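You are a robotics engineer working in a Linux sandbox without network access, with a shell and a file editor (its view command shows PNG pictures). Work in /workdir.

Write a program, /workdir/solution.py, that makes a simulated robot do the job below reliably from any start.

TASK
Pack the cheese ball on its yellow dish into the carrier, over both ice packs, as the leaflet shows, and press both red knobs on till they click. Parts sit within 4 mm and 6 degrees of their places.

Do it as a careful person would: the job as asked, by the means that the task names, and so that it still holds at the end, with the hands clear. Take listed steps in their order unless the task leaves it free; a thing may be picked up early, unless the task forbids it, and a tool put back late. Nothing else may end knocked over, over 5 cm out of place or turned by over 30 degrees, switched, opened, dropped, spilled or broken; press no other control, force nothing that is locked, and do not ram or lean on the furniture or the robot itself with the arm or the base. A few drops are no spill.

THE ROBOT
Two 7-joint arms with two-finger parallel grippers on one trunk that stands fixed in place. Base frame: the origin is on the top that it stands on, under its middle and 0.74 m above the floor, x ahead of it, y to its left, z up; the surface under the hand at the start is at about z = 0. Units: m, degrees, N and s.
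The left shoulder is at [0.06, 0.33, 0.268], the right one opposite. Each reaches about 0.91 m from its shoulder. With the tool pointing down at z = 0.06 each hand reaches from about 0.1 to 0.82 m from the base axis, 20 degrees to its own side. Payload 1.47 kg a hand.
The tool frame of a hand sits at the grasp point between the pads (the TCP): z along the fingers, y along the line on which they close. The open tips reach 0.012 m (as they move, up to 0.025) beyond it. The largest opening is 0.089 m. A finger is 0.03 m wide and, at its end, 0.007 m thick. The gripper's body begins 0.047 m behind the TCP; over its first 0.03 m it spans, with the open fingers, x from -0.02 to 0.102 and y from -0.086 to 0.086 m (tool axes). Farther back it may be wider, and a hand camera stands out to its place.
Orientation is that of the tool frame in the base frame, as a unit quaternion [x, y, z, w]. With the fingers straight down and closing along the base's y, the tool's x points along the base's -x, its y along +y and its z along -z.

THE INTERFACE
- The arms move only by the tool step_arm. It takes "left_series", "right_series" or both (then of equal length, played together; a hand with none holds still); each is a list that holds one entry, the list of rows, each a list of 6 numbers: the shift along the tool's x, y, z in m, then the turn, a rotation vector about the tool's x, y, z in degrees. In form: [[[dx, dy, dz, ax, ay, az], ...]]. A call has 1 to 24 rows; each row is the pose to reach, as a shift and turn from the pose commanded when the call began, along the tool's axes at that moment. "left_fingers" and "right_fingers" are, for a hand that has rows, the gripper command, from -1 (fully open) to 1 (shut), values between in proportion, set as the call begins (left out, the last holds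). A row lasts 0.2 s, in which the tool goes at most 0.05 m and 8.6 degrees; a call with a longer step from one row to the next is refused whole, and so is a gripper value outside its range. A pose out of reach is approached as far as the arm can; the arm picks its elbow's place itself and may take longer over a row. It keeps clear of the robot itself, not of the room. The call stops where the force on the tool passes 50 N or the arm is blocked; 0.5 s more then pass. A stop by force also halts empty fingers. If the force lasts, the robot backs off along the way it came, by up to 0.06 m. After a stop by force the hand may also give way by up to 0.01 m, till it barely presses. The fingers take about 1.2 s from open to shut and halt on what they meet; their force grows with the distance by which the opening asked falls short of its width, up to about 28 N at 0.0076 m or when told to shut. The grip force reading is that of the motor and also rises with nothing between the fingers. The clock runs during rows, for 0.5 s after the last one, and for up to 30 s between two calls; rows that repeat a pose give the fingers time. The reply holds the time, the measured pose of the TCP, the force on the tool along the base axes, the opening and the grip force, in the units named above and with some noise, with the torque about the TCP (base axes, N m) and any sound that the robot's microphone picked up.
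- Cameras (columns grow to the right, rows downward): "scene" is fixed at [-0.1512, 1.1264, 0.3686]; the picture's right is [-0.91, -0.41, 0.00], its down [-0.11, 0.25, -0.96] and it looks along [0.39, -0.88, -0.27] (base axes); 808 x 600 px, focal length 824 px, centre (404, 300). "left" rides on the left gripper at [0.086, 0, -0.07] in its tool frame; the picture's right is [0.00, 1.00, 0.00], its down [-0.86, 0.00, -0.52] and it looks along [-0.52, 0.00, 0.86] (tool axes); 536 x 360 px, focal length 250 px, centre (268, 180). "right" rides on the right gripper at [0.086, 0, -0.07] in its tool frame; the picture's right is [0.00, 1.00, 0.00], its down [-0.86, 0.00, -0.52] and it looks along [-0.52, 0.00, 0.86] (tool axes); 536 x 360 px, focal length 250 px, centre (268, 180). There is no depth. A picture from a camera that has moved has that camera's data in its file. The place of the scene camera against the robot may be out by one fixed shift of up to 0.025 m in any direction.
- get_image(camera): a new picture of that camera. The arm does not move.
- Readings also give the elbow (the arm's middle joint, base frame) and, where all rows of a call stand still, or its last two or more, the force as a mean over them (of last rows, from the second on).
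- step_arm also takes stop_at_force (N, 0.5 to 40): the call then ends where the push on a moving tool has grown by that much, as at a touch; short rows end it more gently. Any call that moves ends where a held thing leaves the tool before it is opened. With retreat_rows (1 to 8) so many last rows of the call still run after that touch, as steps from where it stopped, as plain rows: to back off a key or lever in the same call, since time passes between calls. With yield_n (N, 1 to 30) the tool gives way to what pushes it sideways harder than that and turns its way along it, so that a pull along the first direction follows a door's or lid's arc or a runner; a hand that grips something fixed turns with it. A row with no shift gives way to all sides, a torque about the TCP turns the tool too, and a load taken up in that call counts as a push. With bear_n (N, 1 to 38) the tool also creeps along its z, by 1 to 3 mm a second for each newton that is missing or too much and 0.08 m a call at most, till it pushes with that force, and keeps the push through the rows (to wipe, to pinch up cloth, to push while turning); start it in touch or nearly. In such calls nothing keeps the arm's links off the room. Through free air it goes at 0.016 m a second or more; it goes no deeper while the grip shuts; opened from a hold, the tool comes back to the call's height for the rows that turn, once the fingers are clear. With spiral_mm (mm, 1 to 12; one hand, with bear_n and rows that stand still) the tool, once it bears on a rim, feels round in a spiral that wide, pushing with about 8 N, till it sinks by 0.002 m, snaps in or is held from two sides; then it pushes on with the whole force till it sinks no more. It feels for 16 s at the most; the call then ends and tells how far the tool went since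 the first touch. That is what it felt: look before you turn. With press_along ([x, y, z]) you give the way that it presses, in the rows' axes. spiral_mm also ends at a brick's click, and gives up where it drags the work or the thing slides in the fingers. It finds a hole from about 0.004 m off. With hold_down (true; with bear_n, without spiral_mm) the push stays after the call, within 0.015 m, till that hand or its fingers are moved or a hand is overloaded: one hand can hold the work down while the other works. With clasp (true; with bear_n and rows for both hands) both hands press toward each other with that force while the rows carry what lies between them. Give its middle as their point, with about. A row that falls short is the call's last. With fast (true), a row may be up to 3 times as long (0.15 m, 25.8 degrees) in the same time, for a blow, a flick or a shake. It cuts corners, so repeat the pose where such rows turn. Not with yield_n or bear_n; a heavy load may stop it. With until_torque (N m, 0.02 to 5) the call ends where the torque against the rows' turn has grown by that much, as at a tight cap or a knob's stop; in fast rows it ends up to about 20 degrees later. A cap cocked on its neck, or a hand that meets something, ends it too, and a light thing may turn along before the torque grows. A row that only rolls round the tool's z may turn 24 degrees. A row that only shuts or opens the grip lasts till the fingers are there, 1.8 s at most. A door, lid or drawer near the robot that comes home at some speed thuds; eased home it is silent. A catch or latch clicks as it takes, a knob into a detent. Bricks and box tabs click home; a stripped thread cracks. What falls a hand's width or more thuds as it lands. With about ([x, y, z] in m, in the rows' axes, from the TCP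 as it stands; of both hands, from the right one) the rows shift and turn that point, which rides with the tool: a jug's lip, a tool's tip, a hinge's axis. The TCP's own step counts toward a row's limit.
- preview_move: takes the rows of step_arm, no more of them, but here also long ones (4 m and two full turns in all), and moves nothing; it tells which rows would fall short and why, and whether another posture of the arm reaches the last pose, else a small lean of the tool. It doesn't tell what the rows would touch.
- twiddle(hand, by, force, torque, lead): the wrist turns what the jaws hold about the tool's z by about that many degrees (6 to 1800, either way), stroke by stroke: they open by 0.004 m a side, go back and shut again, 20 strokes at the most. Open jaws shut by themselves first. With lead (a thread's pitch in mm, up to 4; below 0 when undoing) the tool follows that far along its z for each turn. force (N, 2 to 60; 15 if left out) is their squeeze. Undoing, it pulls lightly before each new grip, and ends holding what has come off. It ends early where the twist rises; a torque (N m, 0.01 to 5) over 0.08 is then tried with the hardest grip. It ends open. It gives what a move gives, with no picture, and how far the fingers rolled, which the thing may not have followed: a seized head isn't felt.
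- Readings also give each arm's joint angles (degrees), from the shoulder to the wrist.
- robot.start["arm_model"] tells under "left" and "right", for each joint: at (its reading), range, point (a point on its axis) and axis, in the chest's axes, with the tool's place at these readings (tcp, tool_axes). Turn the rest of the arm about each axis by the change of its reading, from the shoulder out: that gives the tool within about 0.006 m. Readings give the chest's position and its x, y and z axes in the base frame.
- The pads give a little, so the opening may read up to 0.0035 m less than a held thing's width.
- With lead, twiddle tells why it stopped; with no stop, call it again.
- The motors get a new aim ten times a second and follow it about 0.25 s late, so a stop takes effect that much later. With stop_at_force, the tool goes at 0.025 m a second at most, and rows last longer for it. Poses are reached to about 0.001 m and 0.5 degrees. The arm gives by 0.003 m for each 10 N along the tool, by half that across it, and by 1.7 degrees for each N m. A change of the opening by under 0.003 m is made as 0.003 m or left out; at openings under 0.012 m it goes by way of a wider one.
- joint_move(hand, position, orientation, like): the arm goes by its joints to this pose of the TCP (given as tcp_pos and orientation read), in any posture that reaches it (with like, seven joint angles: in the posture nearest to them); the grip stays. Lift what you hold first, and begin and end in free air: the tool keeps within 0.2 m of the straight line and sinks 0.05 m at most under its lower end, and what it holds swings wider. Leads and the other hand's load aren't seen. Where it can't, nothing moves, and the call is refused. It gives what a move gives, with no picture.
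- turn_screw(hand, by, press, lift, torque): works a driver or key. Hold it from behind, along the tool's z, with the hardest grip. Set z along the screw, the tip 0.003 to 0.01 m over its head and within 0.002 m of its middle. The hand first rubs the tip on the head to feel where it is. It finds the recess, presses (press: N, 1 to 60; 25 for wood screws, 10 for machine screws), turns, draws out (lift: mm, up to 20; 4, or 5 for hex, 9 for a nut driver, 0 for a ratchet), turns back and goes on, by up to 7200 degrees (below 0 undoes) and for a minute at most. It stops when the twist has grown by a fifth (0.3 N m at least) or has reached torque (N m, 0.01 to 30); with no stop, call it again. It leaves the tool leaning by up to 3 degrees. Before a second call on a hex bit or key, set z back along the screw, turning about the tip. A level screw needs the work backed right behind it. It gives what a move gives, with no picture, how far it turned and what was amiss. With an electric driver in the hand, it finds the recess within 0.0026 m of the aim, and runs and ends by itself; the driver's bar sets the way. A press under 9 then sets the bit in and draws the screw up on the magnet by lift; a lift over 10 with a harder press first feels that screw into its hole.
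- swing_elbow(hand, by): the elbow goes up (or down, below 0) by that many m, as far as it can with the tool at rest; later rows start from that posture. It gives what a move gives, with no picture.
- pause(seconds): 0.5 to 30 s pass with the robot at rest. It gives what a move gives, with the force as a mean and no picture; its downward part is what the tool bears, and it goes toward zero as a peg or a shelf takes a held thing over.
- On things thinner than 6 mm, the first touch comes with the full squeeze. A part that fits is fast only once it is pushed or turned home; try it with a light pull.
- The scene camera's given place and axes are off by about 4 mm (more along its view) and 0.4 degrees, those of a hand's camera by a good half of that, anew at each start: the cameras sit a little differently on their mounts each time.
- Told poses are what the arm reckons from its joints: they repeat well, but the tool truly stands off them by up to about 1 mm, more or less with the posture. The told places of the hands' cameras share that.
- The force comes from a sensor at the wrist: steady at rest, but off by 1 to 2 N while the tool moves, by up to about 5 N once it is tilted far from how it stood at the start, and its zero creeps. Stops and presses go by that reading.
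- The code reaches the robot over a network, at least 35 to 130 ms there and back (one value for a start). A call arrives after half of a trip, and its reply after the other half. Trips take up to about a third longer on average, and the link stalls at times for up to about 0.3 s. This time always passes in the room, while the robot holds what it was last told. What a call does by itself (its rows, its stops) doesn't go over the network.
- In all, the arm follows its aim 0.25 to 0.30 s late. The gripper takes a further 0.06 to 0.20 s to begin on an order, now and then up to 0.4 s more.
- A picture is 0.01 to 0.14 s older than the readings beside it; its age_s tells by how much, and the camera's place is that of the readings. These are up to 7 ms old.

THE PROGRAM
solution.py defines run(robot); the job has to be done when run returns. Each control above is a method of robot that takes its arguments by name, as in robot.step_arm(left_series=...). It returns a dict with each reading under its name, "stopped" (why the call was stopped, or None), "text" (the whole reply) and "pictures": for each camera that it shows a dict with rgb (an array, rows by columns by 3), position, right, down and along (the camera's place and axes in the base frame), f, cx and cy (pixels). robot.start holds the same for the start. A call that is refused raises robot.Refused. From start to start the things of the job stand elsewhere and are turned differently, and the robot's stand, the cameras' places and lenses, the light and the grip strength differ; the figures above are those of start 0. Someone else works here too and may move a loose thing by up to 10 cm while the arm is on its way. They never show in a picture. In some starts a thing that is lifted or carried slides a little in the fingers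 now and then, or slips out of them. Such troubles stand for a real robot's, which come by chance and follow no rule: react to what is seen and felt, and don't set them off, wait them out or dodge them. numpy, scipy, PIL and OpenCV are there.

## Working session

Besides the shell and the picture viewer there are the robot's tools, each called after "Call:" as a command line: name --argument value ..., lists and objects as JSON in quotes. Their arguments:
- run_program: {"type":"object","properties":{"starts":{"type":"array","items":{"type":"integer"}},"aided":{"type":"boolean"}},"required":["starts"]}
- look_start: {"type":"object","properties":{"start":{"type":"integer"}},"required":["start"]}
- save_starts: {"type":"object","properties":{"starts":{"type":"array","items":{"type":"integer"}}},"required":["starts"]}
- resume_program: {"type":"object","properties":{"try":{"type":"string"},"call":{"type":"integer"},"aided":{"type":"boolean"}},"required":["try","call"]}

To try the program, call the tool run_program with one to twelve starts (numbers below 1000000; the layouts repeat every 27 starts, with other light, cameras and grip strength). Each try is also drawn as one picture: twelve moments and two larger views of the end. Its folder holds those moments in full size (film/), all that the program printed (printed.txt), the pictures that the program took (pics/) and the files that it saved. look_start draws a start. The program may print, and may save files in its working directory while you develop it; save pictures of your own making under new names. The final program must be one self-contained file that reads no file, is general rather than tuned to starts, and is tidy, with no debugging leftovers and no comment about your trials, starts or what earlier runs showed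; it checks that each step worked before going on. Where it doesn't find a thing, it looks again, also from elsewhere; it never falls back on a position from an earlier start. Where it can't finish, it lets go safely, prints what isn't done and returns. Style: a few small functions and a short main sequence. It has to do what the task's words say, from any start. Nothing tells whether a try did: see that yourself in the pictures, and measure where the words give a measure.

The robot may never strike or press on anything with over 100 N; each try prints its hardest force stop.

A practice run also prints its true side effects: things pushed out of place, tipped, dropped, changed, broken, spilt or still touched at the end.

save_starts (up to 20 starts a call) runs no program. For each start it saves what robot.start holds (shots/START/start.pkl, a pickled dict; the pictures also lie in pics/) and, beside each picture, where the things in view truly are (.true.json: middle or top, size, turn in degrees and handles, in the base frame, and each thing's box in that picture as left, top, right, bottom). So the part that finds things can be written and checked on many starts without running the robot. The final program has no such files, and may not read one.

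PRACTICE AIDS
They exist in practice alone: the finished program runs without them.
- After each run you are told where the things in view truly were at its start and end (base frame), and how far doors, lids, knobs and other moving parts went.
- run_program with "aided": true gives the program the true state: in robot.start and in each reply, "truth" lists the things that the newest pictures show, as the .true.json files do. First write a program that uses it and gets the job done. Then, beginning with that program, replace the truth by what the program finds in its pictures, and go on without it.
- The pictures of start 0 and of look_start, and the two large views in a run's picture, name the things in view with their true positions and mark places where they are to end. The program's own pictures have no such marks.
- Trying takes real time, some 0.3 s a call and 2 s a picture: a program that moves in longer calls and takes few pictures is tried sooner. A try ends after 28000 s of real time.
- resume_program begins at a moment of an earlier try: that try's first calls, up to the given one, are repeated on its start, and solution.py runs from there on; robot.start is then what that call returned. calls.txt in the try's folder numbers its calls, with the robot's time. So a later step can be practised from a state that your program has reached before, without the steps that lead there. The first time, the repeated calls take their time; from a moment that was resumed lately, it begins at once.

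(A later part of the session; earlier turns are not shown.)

```bash
cd /workdir; cat src/c_move.py src/d_parts.py
```

```text
# ---------------------------------------------------------------- moving

CRUISE = .175       # the hand and its load cross the table above this height
ROLLS = np.arange(-170, 171, 5.0)


def shortest(nodes, passable, verdicts):
    """The shortest chain of nodes from the first to the second; links are tested only when needed."""
    def length(i, j):
        return np.linalg.norm(nodes[i] - nodes[j])
    queue, done = [(0.0, 0.0, [0])], set()
    while queue:
        _, cost, path = heapq.heappop(queue)
        link, last = tuple(path[-2:]), path[-1]
        if last in done:
            continue
        if len(link) == 2 and link not in verdicts:
            verdicts[link] = passable(nodes[link[0]], nodes[last])
        if not verdicts.get(link, True):
            continue
        if last == 1:
            return [nodes[i] for i in path]
        done.add(last)
        for other in set(range(len(nodes))) - done:
            total = cost + length(last, other) + 20
            heapq.heappush(queue, (total + length(other, 1), total, path + [other]))
    return None


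class Arm(Shape):
    """One arm: its latest readings, its plans and its moves."""

    def __init__(self, robot, side):
        chest = robot.start["chest position"]
        super().__init__(side, np.add(chest, robot.start["arm_model"][side]["point"][0]))
        self.robot, self.side, self.heard, self.refused = robot, side, "", np.zeros((0, 7))
        self.held = self.gripped = self.mount = None    # a part; its pose and the camera's when it was gripped
        self.note(robot.start)

    def note(self, reply):
        def read(name):
            return np.array(reply[f"{self.side}_{name}"], float)
        self.at = pose(*read("tcp_pos"))
        self.at[:3, :3] = Rotation.from_quat(read("orientation")).as_matrix()
        self.joints, self.opening = read("joint angles"), float(read("gripper_width"))
        self.heard += str(reply.get("heard", ""))
        if self.held and self.opening < self.held.kind.width - .004:
            raise Slip(f"the {self.let_go().kind.name} slipped out of the fingers")
        return reply.get("stopped")

    def let_go(self):
        """Opens the fingers; the part that they held is taken to stay where it is."""
        part, self.held = self.held, None
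        part.frame, part.held = self.at @ part.frame, False
        self.set_fingers(part.kind.width + part.kind.slack)
        return part

    @property
    def load(self):
        return self.held.kind.beads(self.held.frame) if self.held else ()

    def look(self):
        self.note(self.robot.pause(seconds=.5))
        return View(self.robot.get_image(camera=self.side)["pictures"][self.side], self)

    def step(self, rows, opening=None, **options):
        options[f"{self.side}_series"] = [np.asarray(rows, float).tolist()]
        if opening is not None:
            options[f"{self.side}_fingers"] = float(np.clip(1 - 2 * opening / WIDE_OPEN, -1, 1))
        return self.note(self.robot.step_arm(**options))

    def glide(self, *targets, stride=.012, **options):
        """Goes straight through these poses; returns why it was stopped, if it was."""
        ways = [inv(self.at) @ target for target in (self.at, *targets)]
        marks = np.array([np.r_[way[:3, 3], Rotation.from_matrix(way[:3, :3]).as_rotvec(degrees=True)] for way in ways])
        lengths = np.linalg.norm(np.diff(marks, axis=0) / ([stride] * 3 + [4] * 3), axis=1)
        counts = (lengths / max(1, lengths.sum() / (23 - len(targets)))).astype(int) + 1
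        rows = [row for a, b, count in zip(marks, marks[1:], counts) for row in np.linspace(a, b, count + 1)[1:]]
        return self.step(rows + rows[-1:], **options)

    def set_fingers(self, opening):
        if self.step(np.zeros((2, 6)), opening):        # a jolt halts the fingers
            self.step(np.zeros((2, 6)), opening)

    def bear(self, force, rows=10, **options):
        """Presses straight down with this force."""
        self.step(np.zeros((rows, 6)), bear_n=force, press_along=(-self.at[2, :3]).tolist(), **options)

    def top_of(self, tool, load=()):
        """The pose above this one from which the hand can cross the table."""
        balls = np.vstack([[0, 0, .02, .015], np.reshape(load, (-1, 4))])
        rise = CRUISE - np.min(carry(tool, balls[:, :3])[:, 2] - balls[:, 3])
        if rise < .005:
            return tool
        top = raised(tool, rise)
        out = carry(top, (0, 0, -.247)) - self.root[:3, 3]
        reach = np.hypot(*out[:2])
        limit = .076 + np.sqrt(max(.625 ** 2 - out[2] ** 2, 0))
        top[:2, 3] -= out[:2] / reach * max(0, reach - limit)
        return top

    def station(self, tools, space, opening=WIDE_OPEN, load=()):
        """The best run of postures through poses that lie one above the other: (cost, postures)."""
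        runs = [self.postures(tools[0], ROLLS)]
        for tool in tools[1:]:
            options = self.postures(tool, ROLLS)
            jump = np.nan_to_num(np.abs(options[:, None] - runs[-1][:, :, None]).max(-1), nan=999)
            chosen = np.take_along_axis(options, jump.argmin(-1)[..., None], 1)
            runs.append(np.where(jump.min(-1)[..., None] < 50, chosen, np.nan))
        runs = np.stack(runs, 2).reshape(-1, len(tools), 7)
        runs = runs[~np.isnan(runs).any((1, 2))]
        if not len(runs):
            return np.inf, None
        runs = runs[np.argsort(strain(runs).max(1))[:40]]
        clear = self.clearance(runs.reshape(-1, 7), space, opening, load).reshape(len(runs), -1).min(1)
        cost = strain(runs).max(1) + 3 * np.maximum(0, 1 - clear / .035) ** 2
        cost[(clear < .003) | self.was_refused(runs, 25).any(1)] = np.inf
        return cost.min(), runs[cost.argmin()]

    def was_refused(self, joints, reach):
        """Whether a posture within so many degrees of each of these has been refused."""
        return np.any(np.abs(joints[..., None, :] - self.refused).max(-1) < reach, -1)

    def waypoint(self, like, level, dice):
        """A random high posture near a given one; a held part stays as level as it is in the pose level."""
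        like = like + dice.normal(0, 15, 7)
        tool = self.tool(like)
        place = pose(*tool[:2, 3], dice.uniform(.2, np.clip(tool[2, 3] + .1, .3, .6)), yaw_of(tool))
        tilt = pose(yaw=-yaw_of(level)) @ level if self.held else pose(roll=180)
        place[:3, :3] = place[:3, :3] @ tilt[:3, :3]
        return self.nearest(place, like)

    def route(self, start, goal, space):
        """Postures that lead from one high posture to another, by way of random ones where needed."""
        space = dict(space, solid=space["solid"] + [box((-9, 9), (-9, 9), (-1, CRUISE - .045))])
        ends, load, level = np.array([start, goal]), self.load, self.tool(start)
        tight = self.clearance(ends, space, self.opening, load) - .004

        def tilt(line):
            upright = (self.mirror @ self.held.frame)[:3, 2]
            return np.degrees(np.arccos(np.clip(chain(line)[-1][1][:, 2] @ upright, -1, 1)))

        def height(line):
            return self.root[2, 3] + chain(line)[-1][0][:, 2]

        def passable(a, b):
            line = np.linspace(a, b, int(np.abs(b - a).max() / 3) + 2)
            if self.held and (tilt(line).max() > tilt(ends).max() + 35 or height(line).max() > height(ends).max() + rise):
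                return False
            away = np.abs(line[:, None] - ends).max(2)
            needed = np.minimum(np.min(tight + margin / 40 * away, 1), margin)
            return (not self.was_refused(line[away.min(1) > 10], 5).any()
                    and np.all(self.clearance(line, space, self.opening, load) > needed))

        dice, nodes = np.random.default_rng(len(self.refused)), [start, goal]
        for margin, rise in ((.02, .06), (.02, .15), (.01, .25), (0, 1)):
            verdicts = {}
            for _ in range(3):
                path = shortest(nodes, passable, verdicts)
                if path:
                    return path
                more = [self.waypoint(start + share * (goal - start), level, dice) for share in dice.random(20)]
                nodes += [node for node in more if node is not None and passable(node, node)]
        self.refused = np.vstack([self.refused, goal])
        raise Trouble(f"there is no free way for the {self.side} arm")

    def turn_to(self, joints, splits=2):
        """One move by the joints; if it is refused, it is tried in halves."""
        tool = self.tool(joints)
        try:
            return self.note(self.robot.joint_move(
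                hand=self.side, position=tool[:3, 3].tolist(), like=joints.tolist(),
                orientation=Rotation.from_matrix(tool[:3, :3]).as_quat().tolist()))
        except self.robot.Refused as refusal:
            if splits:
                return self.turn_to((self.joints + joints) / 2, splits - 1) or self.turn_to(joints, splits - 1)
            self.refused = np.vstack([self.refused, joints])
            raise Trouble(f"the {self.side} arm refused a move: {refusal}") from None

    def swing(self, goal):
        """Goes to a posture by the joints, in pieces short enough to keep to the planned line."""
        way = np.abs(goal - self.joints)
        if way.max() < 1 or (way.max() < 12 and gap(self.at, self.tool(goal))[0] < .003):
            return
        for joints in np.linspace(self.joints, goal, int(np.max(way / ([60] * 6 + [120]))) + 2)[1:]:
            before = self.joints
            stopped = self.turn_to(joints)
            if stopped:
                self.turn_to(before)
                raise Trouble(f"the {self.side} arm was {stopped}")

    def travel(self, postures, space):
        """Rises, crosses the table to the first of these postures and feels its way down to the last."""
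        top = self.top_of(self.at, self.load)
        top = self.joints if top is self.at else self.nearest(top, self.joints)
        if top is None:
            raise Trouble(f"the {self.side} arm cannot rise")
        for joints in self.route(top, postures[0], space):
            self.swing(joints)
        top, goal = self.at, self.tool(postures[-1])
        if gap(top, goal)[0] > .005 and self.glide(goal, stop_at_force=8):
            self.glide(top)
            raise Trouble(f"the {self.side} hand met something on its way down")


# ---------------------------------------------------------------- the parts

def ring(radius, z, x=0.0, y=0.0, count=24):
    angle = np.linspace(0, 2 * np.pi, count, endpoint=False)
    return np.c_[x + radius * np.cos(angle), y + radius * np.sin(angle), np.full(count, z)]


def slab(half_x, half_y, corner, *heights):
    """Level rectangles with rounded corners, one at each height."""
    return np.vstack([ring(corner, z, sx * (half_x - corner), sy * (half_y - corner), 20)
                      for z in heights for sx in (1, -1) for sy in (1, -1)])


def orb(radius, x, z):
    return np.vstack([ring(radius * np.cos(a), z + radius * np.sin(a), x, count=20)
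                      for a in np.linspace(-1.4, 1.4, 11)])


def block(xs, ys, zs):
    return np.array(list(itertools.product(xs, ys, zs)), float)


def piece(colour, *corners):
    return [(colour, np.vstack(corners))]


def pair(colour, *corners):
    """A piece and its twin half a turn away."""
    return [(colour, np.vstack(corners) * (s, s, 1)) for s in (1, -1)]


def box(xs, ys, zs):
    """A box between these bounds as (pose, half sizes)."""
    low, high = np.transpose([xs, ys, zs])
    return pose(*(low + high) / 2), (high - low) / 2


def upright(half_x, half_y, top, bottom=0.0):
    return box((-half_x, half_x), (-half_y, half_y), (bottom, top))


@dataclass(eq=False)
class Kind:
    """What a part is like. Its frame lies under its middle, with x along its length."""
    name: str
    pieces: list            # convex pieces whose outlines can be seen: (colour, corners)
    boxes: list             # what to keep clear of
    level: float            # height at which its outline is looked for
    period: int = 180       # the turn after which it looks the same
    seats: tuple = ()       # its places in the base's frame
    turns: tuple = (0, 180)     # the ways round in which it is put there
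    rests: tuple = (pose(),)    # the ways in which it can lie on the table, the right one first
    pinches: tuple = ()     # places for the fingertips, with the leans of the hand there: (x, height, leans)
    lean: float = 0.0       # the best of these leans
    width: float = 0.0      # between the fingers
    ajar: float = 0.0       # the opening with which it is approached
    slack: float = .016     # how far the fingers open to let it go
    lift: float = .06       # how far it goes straight up or down
    back: float = 0.0       # how far the hand draws back over the seat to bring the base's end into view

    def holds(self):
        """Ways to hold it, the plainest first: (cost, the tool's pose in its frame)."""
        ways = []
        for x, height, leans in self.pinches:
            for lean in leans:
                tips = pose(x, 0, height + .015 * abs(np.sin(np.radians(lean)))) @ DOWN @ pose(pitch=lean)
                cost = abs(lean - self.lean) / 25 + 25 * abs(x - self.pinches[0][0])
                ways.append((cost, tips @ pose(z=-tip_reach(self.width))))
        return sorted(ways, key=lambda way: way[0])

    def beads(self, frame):
        """Small spheres along its edges when it stands in this frame."""
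        points = []
        for middle, half in self.boxes:
            grid = block(*[np.linspace(-h, h, int(2 * h / .04) + 2) for h in half])
            points.append(carry(frame @ middle, grid[np.isclose(np.abs(grid), half).sum(1) > 1]))
        return np.pad(np.vstack(points), ((0, 0), (0, 1)), constant_values=.002)


def tub(colour):
    return (piece(colour, slab(.110, .085, .014, .0405, .0057), slab(.106, .080, .010, 0))
            + pair(colour, block((.108, .1487), (-.0217, .0217), (.035, .0405))))


def holes(radius, x, y):
    return pair("hole", ring(radius, 0, x, y), ring(radius, .004, x, y))


def tabs(z):
    return pair("white", block((.110, .149), (-.0203, .0203), (z, z + .004)))


LEANS = (0, -10, 10, -20, 20, -30, 30, 40)      # about the line on which the fingers close
PINS = pair("teal", ring(.0038, .0445, .133), orb(.0038, .133, .0572))
WALLS = [box((-.110, .110), (.081, .085), (0, .041)), box((.106, .110), (-.085, .085), (0, .041)),
         box((.110, .149), (-.022, .022), (.034, .041)), box((.128, .138), (-.005, .005), (.04, .061))]
BASE = Kind("base", tub("teal") + PINS,
            [upright(.110, .085, .005)] + WALLS + [(pose(yaw=180) @ frame, half) for frame, half in WALLS], .03)
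PACK = Kind("ice pack", piece("blue", slab(.0748, .0262, .0054, .0022, .019), slab(.0726, .024, .003, 0, .0212)),
            [upright(.075, .0265, .022)], .012, seats=(pose(0, .04, .005), pose(0, -.04, .005)),
            pinches=tuple((x, .009, LEANS) for x in (0, -.015, .015, -.035, .035, -.055, .055)),
            width=.053, ajar=.075, slack=.005, back=.045)
SHELF = Kind("shelf", piece("white", slab(.1047, .0796, .010, 0, .004))
             + holes(.0086, .078, .052) + holes(.0086, .078, -.052)
             + pair("cover", block((.08, .1), (-.003, .003), (.004, .036))),
             [upright(.105, .080, .012), upright(.100, .003, .036)], .004, seats=(pose(z=.030),),
             pinches=((-.087, .012, LEANS),), width=.006, ajar=.035, lift=.08)
DISH = Kind("dish", piece("yellow", *[ring(r, z, count=48) for r, z in ((.05, .0023), (.0574, .012), (.0574, .014))])
            + pair("yellow", *[block([x], (-.0027, .0027), [z]) for x, z in
                               ((.0555, .051), (.0733, .051), (.0735, .0236), (.051, .008))])
            + piece("cover", orb(.044, 0, .051)),
            [upright(.057, .040, .014), upright(.040, .057, .014), upright(.038, .038, .095),
             upright(.074, .003, .051)], .02, seats=(pose(z=.034),),
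            pinches=((-.0645, .028, (0, -10, -20, -30)),), width=.006, ajar=.035, lift=.08)
DOME = Kind("dome", piece("teal", orb(.0063, -.033, .1274), orb(.0063, .033, .1274))
            + pair("teal", orb(.0063, .033, .1274), orb(.0063, .040, .1205))
            + pair("teal", orb(.0063, .040, .1205), ring(.0063, .098, .040))
            + tabs(0) + holes(.0051, .133, 0)
            + piece("clear", slab(.110, .085, .014, 0), slab(.1038, .0784, .0133, .096)),
            [upright(.104, .080, .100), upright(.110, .085, .030), upright(.149, .020, .005),
             upright(.046, .006, .137)], .122, seats=(pose(z=.0405),),
            pinches=((0, .116, LEANS),), lean=10, width=.013, ajar=.045, lift=.11)
KNOB = Kind("knob", piece("red", ring(.0117, .0178), ring(.0117, .0208), ring(.0105, .022))
            + piece("red", ring(.0102, 0), ring(.0102, .018)),
            [upright(.012, .012, .022)], .012, period=20,
            seats=(pose(-.133, 0, .047), pose(.133, 0, .047, yaw=180)), turns=(0, -15, 15),
            rests=(pose(), pose(.011, 0, .0102, pitch=-85.2), pose(z=.022, pitch=180)),
            pinches=((0, .007, (0, -10, -20, -30)),     # the others serve to stand it up when it has fallen over
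                     (-.003, .002, (-30,)), (-.007, -.004, (90,)), (.0048, .0052, (150,))),
            width=.0225, ajar=.05)
LEAFLET = Kind("leaflet", piece("white", *[block([.57 * z], (-.21, .21), [z]) for z in (0, .04, .265)]),
               [(pose(.0755, 0, .133, pitch=29.7), np.array([.004, .215, .155]))], 0.0, period=360)
# The base as it shows from close by, maybe through the dome, and as it shows from afar with the dome on.
GUIDE = replace(BASE, pieces=tub("misty") + PINS)
CLOSED = replace(BASE, level=.1625,
                 pieces=[(colour, corners + (0, 0, .0405)) for colour, corners in DOME.pieces] + tub("misty"))
ORDER = (PACK, SHELF, DISH, DOME, KNOB)


@dataclass(eq=False)
class Part:
    """A part and its pose: in the room, or in the tool's frame while it is held."""
    kind: Kind
    frame: np.ndarray
    held: bool = False
    askew: bool = False     # it lies on something other than the table

    def boxes(self):
        return [(self.frame @ frame, half) for frame, half in self.kind.boxes]

    def middle(self):
        return self.frame @ pose(z=self.kind.level)

    def pivot(self):
        """The frame in which it is thought to move: a level one, or its own about the TCP while it is held."""
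        return pose(*-self.frame[:3, 3]) @ self.frame if self.held else pose(*self.frame[:3, 3], yaw_of(self.frame))

    def twins(self):
        """The frames in which it looks the same."""
        return [self.frame @ pose(yaw=yaw) for yaw in range(0, 360, self.kind.period)]
```

```bash
cd /workdir; cat src/e_see.py src/f_cell.py
```

```text
# ---------------------------------------------------------------- seeing

# For each colour: the mix of R, G and B that shows its edges, its hue and how far that may be off.
COLOURS = {"teal": ((-1, .5, .5), 186, 11), "blue": ((-1, 0, 1), 209, 11),
           "red": ((1, -.5, -.5), 3, 10), "yellow": ((.5, .5, -1), 44, 7)}
# Faint tints, which have no hue to go by: the dome's clear wall, and teal that is seen through it.
TINTS = {"clear": (-1, 0, 1), "misty": (-1, 2, -1)}
# How far a pose may be expected to be off: shifts in m, then turns in rad.
CAMERA_SPREAD = np.array([.002, .002, .002, .004, .004, .004])
ANYWHERE = np.array([.03, .03, .0003, .001, .001, .3])
RESTING = np.array([.008, .008, .0003, .001, .001, .02])
SET_DOWN = np.array([.008, .008, .0005, .03, .03, .1])
ASKEW = np.array([.01, .01, .003, .03, .03, .1])
TUMBLED = np.array([.03, .03, .02, .2, .2, .3])
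IN_HAND = np.array([.002, .0003, .0007, .005, .012, .005])
SLIDING = np.array([.0015, .0003, .006, .005, .08, .005])
FIXED = np.full(6, 1e-6)
MOUNT = pose(.0857, 0, -.0705, yaw=90, roll=-31.12)      # a hand camera in its tool's frame
TABLE_WIDTH = 1.18
CELL = .004
GRID = np.moveaxis(np.mgrid[-.1:.9:CELL, -.9:.9:CELL, 0:1], 0, -1)[:, :, 0]


def finger_blocks(opening):
    side, tip = opening / 2, tip_reach(opening)
    finger = [*block((-.0165, .0165), (side - .002, side + .010), [tip + .002]),
              *block((-.0165, .0165), (side - .002, side + .016), [tip - .055])]
    knuckle = block((-.021, .021), (side - .008, side + .04), (tip - .048, -.065))
    return [np.array(corners) * (1, s, 1) for corners in (finger, knuckle) for s in (1, -1)]


def sample(image, pixels, border=0):
    x, y = np.float32(pixels[..., 0]), np.float32(pixels[..., 1])
    return cv2.remap(image, x, y, cv2.INTER_LINEAR, borderValue=border)


class View:
    """A white-balanced picture with its camera, and the fingers that hide part of it."""

    def __init__(self, picture, arm):
        rgb = picture["rgb"].astype(np.float32) + 1
        _, saturation, value = cv2.split(cv2.cvtColor(rgb / 256, cv2.COLOR_RGB2HSV))
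        grey = rgb[(saturation < .3) & (value > .25)]
        if len(grey):
            rgb /= np.median(grey / grey.mean(1, keepdims=True), 0)
        self.rgb, self.side, self.tool, self.layers = cv2.GaussianBlur(rgb, (0, 0), .7), arm.side, arm.at, {}
        self.focal, self.centre = picture["f"], np.array([picture["cx"], picture["cy"]]) - .5
        self.camera, self.error = arm.at @ MOUNT, np.zeros(6)
        self.hidden = np.zeros(rgb.shape[:2], np.uint8)
        self.cover(finger_blocks(arm.opening), arm.at)

    def pixels(self, points):
        """Pixels of points that are given in the camera's frame."""
        return self.centre + self.focal * points[..., :2] / np.maximum(points[..., 2:], .005)

    def hide(self, part):
        self.cover([corners for _, corners in part.kind.pieces], part.frame)

    def cover(self, blocks, frame):
        for corners in blocks:
            hull = cv2.convexHull(self.pixels(carry(inv(self.camera) @ frame, corners)).astype(np.int32))
            cv2.fillConvexPoly(self.hidden, hull, 1)
            cv2.polylines(self.hidden, [hull], True, 1, 5)

    def layer(self, colour):
        """A picture that is high on this colour, and the mask of the pixels that have it."""
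        if colour not in self.layers:
            if colour in COLOURS:
                mix, wanted, slack = COLOURS[colour]
                hue, saturation, value = cv2.split(cv2.cvtColor(self.rgb / 256, cv2.COLOR_RGB2HSV))
                mask = (np.abs(wrap(hue - wanted)) < slack) & (saturation > .3) & (value > .06)
                self.layers[colour] = self.rgb @ np.float32(mix) / 150, mask.astype(np.float32)
            elif colour in TINTS:
                self.layers[colour] = cv2.GaussianBlur(self.rgb @ np.float32(TINTS[colour]), (0, 0), 1.2) / 30, None
            else:
                self.layers[colour] = np.log(self.rgb[..., :2].sum(2) + 20) * (-1 if colour == "hole" else 1), None
        return self.layers[colour]

    def slopes_on(self, colour, height):
        """A colour's sharp edges on a level plane as gradients of like strength; NaN out of sight."""
        image, mask = self.layer(colour)
        spots = self.pixels(carry(inv(self.camera), GRID + (0, 0, height)))
        flat = sample(image if mask is None else mask, spots, np.nan)
        flat[sample(self.hidden, spots, 1) > 0] = np.nan
        slopes = np.array(np.gradient(flat))
        if mask is None:
            slopes -= [cv2.medianBlur(np.nan_to_num(slope), 5) for slope in slopes]
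        return slopes / (np.hypot(*slopes) + (.04 if mask is None else .2))


def edge_map(views, colour, height):
    slopes = np.array([view.slopes_on(colour, height) for view in views])
    return np.nansum(slopes, 0) / np.sqrt(np.maximum(np.isfinite(slopes).sum(0), 1))


def outline(view, pieces):
    """Visible points on the outlines of pieces in the camera's frame: (colour, points, pixels, normals)."""
    hulls = []
    for colour, corners in pieces:
        spots = view.pixels(corners)
        order = cv2.convexHull(spots.astype(np.float32), returnPoints=False).ravel()
        if colour == "hole":        # one sees through it only where its two rims overlap
            order = (order + len(corners) // 2) % len(corners)
        sides = np.roll(spots[order], -1, 0) - spots[order]
        lengths = np.linalg.norm(sides, axis=1) + 1e-9
        normals = np.c_[sides[:, 1], -sides[:, 0]] / lengths[:, None]
        if corners[:, 2].min() > .02 and len(order) > 2:
            hulls.append((colour, corners[order], np.sum(spots[order] * normals, 1), lengths, normals))
    for hull in hulls:
        colour, corners, _, lengths, normals = hull
        along = np.interp(np.arange(1, lengths.sum(), 2.5), np.r_[0, lengths.cumsum()], np.arange(len(lengths) + 1))
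        side, share = along.astype(int), (along % 1)[:, None]
        points = corners[side] * (1 - share) + np.roll(corners, -1, 0)[side] * share
        spots, normals = view.pixels(points), normals[side]
        seen = np.all((spots > 3) & (spots < np.array(view.hidden.shape[::-1]) - 4), 1) & (colour != "cover")
        seen[seen] = view.hidden[spots[seen, 1].astype(int), spots[seen, 0].astype(int)] == 0
        for other in hulls:
            if other is not hull and other[0] in (colour, "cover"):
                outside = ((spots + 2 * normals) @ other[4].T - other[2]).max(1)
                seen &= outside > (3 if other[0] == "cover" else 0)
        if seen.any():
            yield colour, points[seen], spots[seen], normals[seen]


def edge_offsets(view, colour, spots, normals, reach):
    """How far along each normal the colour ends, in pixels; NaN where it shows no edge."""
    steps = np.arange(-reach - 3, reach + 4)
    lines = spots[:, None] + steps[:, None] * normals[:, None]
    image, mask = view.layer(colour)
    profile = sample(image, lines, np.nan)
    fall = np.nan_to_num(profile[:, 1:-3] - profile[:, 3:-1])
    merit = fall * np.exp(-.5 * (steps[2:-2] / reach) ** 2) * (sample(view.hidden, lines, 1)[:, 2:-2] == 0)
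    if mask is not None:
        share = sample(mask, lines)
        merit *= share[:, :-4] - share[:, 4:] > .4
    best = merit[:, 1:-1].argmax(1) + 1
    before, peak, after, chosen = (a[np.arange(len(spots)), best + k]
                                   for a, k in ((fall, -1), (fall, 0), (fall, 1), (merit, 0)))
    fine = np.clip((after - before) / np.maximum(4 * peak - 2 * before - 2 * after, 1e-6), -1, 1)
    return np.where((chosen > 0) & (peak > .035), steps[2:-2][best] + fine, np.nan)


def edge_equations(view, error, part, change, screens, reach):
    """For points on a part's outline: how far their edges lie off, and how they move with camera and part."""
    room = inv(view.camera @ nudge(error))
    pivot = room @ (view.tool if part.held else pose()) @ part.pivot() @ nudge(change)
    placed = pivot @ inv(part.pivot()) @ part.frame
    pieces = [(colour, carry(placed, corners)) for colour, corners in part.kind.pieces]
    for screen in screens:
        placed = room @ (view.tool @ screen.frame if screen.held else screen.frame)
        pieces += [("cover", carry(placed, corners)) for colour, corners in screen.kind.pieces if colour != "clear"]
    for colour, points, spots, normals in outline(view, pieces):
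        pull = view.focal / points[:, 2:] * np.c_[normals, -np.sum(normals * points[:, :2], 1) / points[:, 2]]
        yield (edge_offsets(view, colour, spots, normals, reach), -np.c_[pull, np.cross(points, pull)],
               np.c_[pull @ pivot[:3, :3], np.cross(points - pivot[:3, 3], pull) @ pivot[:3, :3]])


def fit(views, spreads, screens=(), reaches=(10, 6, 3, 2), mount=CAMERA_SPREAD):
    """Moves parts (the keys of spreads) till their outlines lie on the edges in the views.

    The errors of the cameras' places are found along with them. Screens are parts that may hide
    the others, foremost first. Returns for each part the share of its outline that lies on an edge,
    along its ends or along its sides, whichever is less.
    """
    slots = {key: slice(6 * i, 6 * i + 6) for i, key in enumerate([*spreads, "left", "right"])}
    spread = np.concatenate([*spreads.values(), mount, mount])
    values = np.zeros(len(spread))
    for reach in reaches:
        misses, slopes, owners = [np.zeros(0)], [np.zeros((0, len(values)))], []
        for part, view in ((part, view) for part in spreads for view in (views[-1:] if part.held else views)):
            before = list(itertools.takewhile(lambda screen: screen is not part, screens))
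            for miss, by_camera, by_part in edge_equations(view, values[slots[view.side]], part,
                                                           values[slots[part]], before, reach):
                misses.append(miss)
                slopes.append(np.zeros((len(miss), len(values))))
                slopes[-1][:, slots[part]], slopes[-1][:, slots[view.side]] = by_part, by_camera
                owners += [part] * len(miss)
        misses, slopes = np.nan_to_num(np.concatenate(misses), nan=1e4), np.vstack(slopes)
        step = np.zeros(len(values))
        for scale in np.geomspace(reach, max(reach / 5, .6), 5):
            weights = .2 / (1 + ((misses - slopes @ step) / scale) ** 2) ** 2
            step = np.linalg.solve(slopes.T @ (slopes * weights[:, None]) + np.diag(spread ** -2),
                                   slopes.T @ (weights * misses) - values / spread ** 2)
        values = values + step
    for view in views:
        view.error = values[slots[view.side]]
    shares = {}
    for part in spreads:
        part.frame = part.pivot() @ nudge(values[slots[part]]) @ inv(part.pivot()) @ part.frame
        own = np.array([owner is part for owner in owners], bool)
        hits = np.abs(misses - slopes @ step)[own] < 1.3
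        ends = np.argmax(np.abs(slopes[own, slots[part]][:, :2]), 1) == 0
        shares[part] = min(hits.sum() / (12 if part.kind is KNOB else 50),
                           *((hits[side].sum() + 3) / (side.sum() + 3) for side in (ends, ~ends)))
    return shares


def guesses(views, kind, count, allowed, height=0.0):
    """Level poses at this height at which the footprint of a part matches the views best."""
    colour = kind.pieces[0][0]
    field = edge_map(views, colour, height + kind.level)
    bulge = cv2.GaussianBlur(-np.gradient(field[0], axis=0) - np.gradient(field[1], axis=1), (0, 0), 1)
    footprint = [corners[np.abs(corners[:, 2] - kind.level) < .05] for name, corners in kind.pieces if name == colour]
    yaws = {20: [0], 180: range(0, 180, 5), 360: range(-12, 13, 3)}[kind.period]
    half = int(np.linalg.norm(np.vstack(footprint)[:, :2], axis=1).max() / CELL) + 2
    scores = []
    for yaw in yaws:
        stamp = np.zeros((2 * half + 1,) * 2, np.float32)
        for corners in footprint:
            spots = (carry(pose(yaw=yaw), corners)[:, 1::-1] / CELL + half) * 16
            cv2.fillConvexPoly(stamp, cv2.convexHull(spots.astype(np.int32)), 1, shift=4)
        scores.append(cv2.filter2D(bulge, -1, stamp, borderType=cv2.BORDER_CONSTANT))
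    best, turned = np.max(scores, 0), np.argmax(scores, 0)
    peaks = np.argwhere((best == cv2.dilate(best, np.ones((9, 9)))) & (best > .4))
    frames = (pose(*GRID[i, j, :2], height, yaws[turned[i, j]])
              for i, j in sorted(peaks, key=lambda peak: -best[tuple(peak)]))
    return list(itertools.islice(filter(allowed, frames), count))


def detect(views, kind, count, allowed):
    """Up to so many parts of this kind that show on the table, the clearest first."""
    shares = {}
    for frame in guesses(views, kind, 6, allowed):
        shares.update(fit(views, {Part(kind, frame): ANYWHERE}))
    found, least = [], .02 if kind is KNOB else .045
    for part in sorted(shares, key=shares.get, reverse=True):
        if shares[part] > .42 and all(apart(part.frame, other.frame) > least for other in found):
            found.append(part)
    return found[:count]


def attitudes(kind, askew):
    """The poses from which to try how a part lies, as seen from where it would stand upright."""
    if kind is KNOB or not askew:
        return [pose(yaw=yaw) @ rest for rest in kind.rests
                for yaw in range(0, 360, 45 if 45 < tilt_of(rest) < 135 else 360)]
    return [pose(z=kind.level, pitch=pitch, roll=roll) @ pose(z=-kind.level)
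            for pitch, roll in ((0, 0), (15, 0), (-15, 0), (0, 18), (0, -18))]


def identify(views, kind, allowed):
    """The part of this kind that shows best in close views, however it lies, or None."""
    shares = {}
    for height in (0, .005, .025, .045, .065) if views else ():
        for frame, attitude in itertools.product(guesses(views, kind, 3, allowed, height), attitudes(kind, height > 0)):
            part = Part(kind, frame @ attitude, askew=height > 0)
            spread = {part: TUMBLED if part.askew else ANYWHERE}
            share = fit(views, spread, (), (20, 14, 10, 6))[part] > .08 and fit(views, spread)[part]
            if share > .42 and allowed(part.middle()) and (part.middle()[2, 3] > kind.level + .005) == part.askew:
                shares[part] = share - .1 * part.askew
    return max(shares, key=shares.get, default=None)


def table_edges(views):
    """Where the table top ends, as dark lines show it: its far edge, and its right and left edges."""
    def darkness(slope):
        return maximum_filter1d(np.maximum(np.convolve(slope, [1, 1, 0, -1, -1], "same"), 0), 3)
    slopes = edge_map(views, "white", 0)
    xs, ys, width = GRID[:, 0, 0], GRID[0, :, 1], round(TABLE_WIDTH / CELL)
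    lines = darkness(slopes[1, (xs > 0) & (xs < .65)].mean(0))
    right = np.argmax(lines[:-width] * lines[width:] * (ys[:-width] < -.42) * (ys[width:] > .35))
    lines = darkness(slopes[0, :, right:right + width].mean(1))
    return xs[np.argmax(lines * (xs > .6))], ys[right], ys[right + width]


# ---------------------------------------------------------------- the workplace

TABLE = box((-9, 9), (-9, 9), (-1, 0))
POLE = np.vstack([beads((0, 0, 0), (0, 0, .06), .045), beads((-.07, 0, .09), (.04, 0, .09), .025),
                  beads((0, 0, .1), (-.14, 0, .65), .022)])
ALOOF = .022        # a move that comes nearer than this to the other arm's limbs is refused
GLANCE = PARKED - (0, 0, 0, 0, 0, 22, 0)
ASIDE = np.array([80, -17, 22, 56, 0, 155, 0.0])        # folded back, out of the other arm's way
# Further places from which the right hand can look; the left hand takes their mirror images.
LOOKOUTS = [pose(.35, -.15, .42, 90) @ DOWN, pose(.3, -.45, .42, 135) @ DOWN, pose(.4, -.25, .35, 0) @ DOWN]


def furniture(far, right, left):
    """The walls along two of the table's edges, and the counter with the microwave beside the third."""
    return [box((far - .015, 9), (-9, 9), (-1, 9)), box((-9, 9), (-9, right + .015), (-1, 9)),
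            box((far - .63, 9), (left - .02, 9), (-1, .17)), box((far - .54, 9), (left + .1, 9), (0, .47))]


def of_kind(kind, parts):
    return [part for part in parts if part.kind is kind]


class Cell:
    """The arms, the room, and what is known of the parts."""

    def __init__(self, robot):
        self.arms = [Arm(robot, side) for side in ("left", "right")]
        self.room, self.edges, self.leaflet, self.base, self.loose = [], None, None, None, []
        # The seats that are still to be filled and those that are, as parts in the base's frame.
        self.todo, self.packed = [Part(kind, seat) for kind in ORDER for seat in kind.seats], []
        self.clicks = 0

    def contents(self):
        return [Part(seat.kind, self.base.frame @ seat.frame) for seat in self.packed]

    def seat_of(self, part):
        """The free seat in which a part sits, or None."""
        for seat, frame in itertools.product(of_kind(part.kind, self.todo), part.twins()):
            home = self.base.frame @ seat.frame
            shift, angle = gap(raised(frame, np.clip(home[2, 3] - frame[2, 3], 0, .01)), home)
            if shift < .005 and angle < (30 if part.kind is KNOB else 3.5):
                return seat
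        return None

    def book(self, part):
        """Counts a part as packed if it sits in a free seat, and tells whether it does."""
        seat = self.seat_of(part)
        if seat:
            self.todo.remove(seat)
            self.packed.append(seat)
            self.loose = [other for other in self.loose if other is not part]
        return bool(seat)

    def space(self, arm, part=None, at_base=False):
        """What an arm has to keep clear of; its fingers may go to the part and to the base that it works on."""
        carrier = [self.base] + self.contents() if self.base else []
        work = (carrier if at_base else []) + [other for other in self.loose if other is part]
        rest = [other for other in carrier + self.loose if other not in work]
        other = self.arms[arm is self.arms[0]]
        column, *limbs = other.spheres(other.joints)
        return dict(solid=self.room + [b for each in rest for b in each.boxes()],
                    work=[TABLE] + [b for each in work for b in each.boxes()],
                    robot=np.vstack([np.vstack([POLE, column]) + (0, 0, 0, .01), np.vstack(limbs) + (0, 0, 0, ALOOF)]))

    def on_table(self, frame, margin=0.0):
        far, right, left = self.edges
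        return margin - .06 < frame[0, 3] < far - margin and right + margin < frame[1, 3] < left - margin

    def park(self):
        for arm in self.arms:
            arm.travel([PARKED], self.space(arm))

    def make_way(self):
        """Folds the parked arms back where the walls leave room for that; tells whether one has moved."""
        idle = [arm for arm in self.arms if gap(arm.at, arm.tool(PARKED))[0] < .01
                and arm.clearance(ASIDE[None], self.space(arm))[0] > .01]
        for arm in idle:
            arm.travel([ASIDE], self.space(arm))
        return bool(idle)

    def overviews(self):
        """Parks both arms and yields ever more pictures of the table."""
        self.park()
        views = []
        for arm in self.arms:
            if arm.opening < WIDE_OPEN - .005:
                arm.set_fingers(WIDE_OPEN)
            for posture in (GLANCE, PARKED):
                arm.swing(posture)
                views.append(arm.look())
        yield views
        for lookout in LOOKOUTS:
            for arm in self.arms:
                cost, run = arm.station([arm.mirror @ lookout @ arm.mirror], self.space(arm))
                if cost < 1:
                    arm.travel(run, self.space(arm))
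                    views.append(arm.look())
                    self.park()
            yield views

    def find_room(self, views):
        """Finds the leaflet and the table's edges, once; tells whether they are known."""
        self.leaflet = self.leaflet or next(iter(detect(views, LEAFLET, 1, lambda frame: True)), None)
        if self.leaflet:
            for view in views:
                view.hide(self.leaflet)
            self.edges = self.edges or table_edges(views)
            self.room = furniture(*self.edges) + self.leaflet.boxes()
        return bool(self.leaflet)

    def find_base(self, views):
        found = detect(views, CLOSED if of_kind(DOME, self.packed) else BASE, 1, self.on_table)
        if found and self.base:
            self.base.frame = min(found[0].twins(), key=lambda frame: gap(frame, self.base.frame)[1])
        elif found:
            self.base = found[0]
        return bool(found)

    def find_loose(self, views):
        """Finds the parts that are still to be packed; tells whether all of them show."""
        for view, part in itertools.product(views, [self.base, *self.contents()]):
            view.hide(part)
        self.loose = [part for kind in ORDER if of_kind(kind, self.todo)
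                      for part in detect(views, kind, len(of_kind(kind, self.todo)), self.on_table)]
        return len(self.loose) == len(self.todo)

    def survey(self, thorough=False):
        """Finds the room, the base and the loose parts, looking from more places while some do not show."""
        for views in itertools.islice(self.overviews(), thorough, None):
            views = copy.deepcopy(views)
            if self.find_room(views):
                shows = self.find_base(views)
                if self.base and self.find_loose(views) and shows:
                    return
        if not self.base:
            raise Trouble("the carrier's base is nowhere to be seen")

    def close_views(self, kind, place):
        """Pictures of a place from close by and from up to three sides, by the arm that gets there best."""
        top, stands = kind.beads(pose())[:, 2].max(), []
        for arm, yaw, height in itertools.product(self.arms, range(0, 360, 30), (.09, .15, .22)):
            tool = pose(*place[:2, 3], top + height, yaw) @ DOWN @ pose(x=.02)
            cost, run = arm.station([tool, arm.top_of(tool)], self.space(arm))
            if cost < np.inf:
                stands.append((cost + 9 * height, arm, yaw, run))
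        stands.sort(key=lambda stand: stand[0])
        views, yaws = [], []
        for cost, arm, yaw, run in stands:
            if len(views) == 3 or cost > stands[0][0] + 1.8:
                break
            if arm is stands[0][1] and all(abs(wrap(yaw - other)) > 45 for other in yaws):
                arm.travel(run[::-1], self.space(arm))
                views.append(arm.look())
                views[-1].hide(self.leaflet)
                yaws.append(yaw)
        self.park()
        return views

    def inspect(self, kind, place, allowed):
        """Takes a close look at a place and returns the part of this kind that lies there, if one does."""
        views = self.close_views(kind, place)
        part = identify(views, kind, lambda frame: allowed(frame) and apart(frame, place) < .16)
        if part and apart(part.frame, self.base.frame) < .15:
            base = Part(GUIDE, self.base.frame)
            if fit(views, {base: RESTING}, [part])[base] > .42:
                self.base.frame = base.frame
            part.askew |= bool(self.seat_of(part))
        return part

    def search(self, kind, places):
        """Looks closely how the parts of a kind lie: where they seem to be, else at these places or on the base."""
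        seen, found, visited, count = of_kind(kind, self.loose), [], [], len(of_kind(kind, self.todo))

        def new(frame):
            return all(apart(frame, part.middle()) > .02 for part in found + of_kind(kind, self.contents()))

        for place in [part.frame for part in seen] + places + [self.base.frame]:
            if len(found) < count and new(place) and all(apart(place, other) > .02 for other in visited):
                visited.append(place)
                found += filter(None, [self.inspect(kind, place, new)])
        found += [part for part in seen if new(part.middle())]
        self.loose = [part for part in self.loose if part not in seen] + found[:count]

    def free_spots(self, kind):
        """Poses on the table where a part could be set down, the roomiest and most central first."""
        obstacles = self.space(self.arms[0])["solid"] + [box((-9, .15), (-9, 9), (-1, 1))]
        spots = []
        for x, y, yaw in itertools.product(np.arange(.2, .55, .04), np.arange(-.5, .51, .04),
                                           range(0, kind.period, 45)):
            room = box_distance(kind.beads(pose(x, y, 0, yaw))[:, :3], obstacles).min()
            if room > .025 and self.on_table(pose(x, y), .12):
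                spots.append((abs(y) - 4 * min(room, .1), x, y, yaw))
        return [pose(x, y, 0, yaw) for _, x, y, yaw in sorted(spots)]
```

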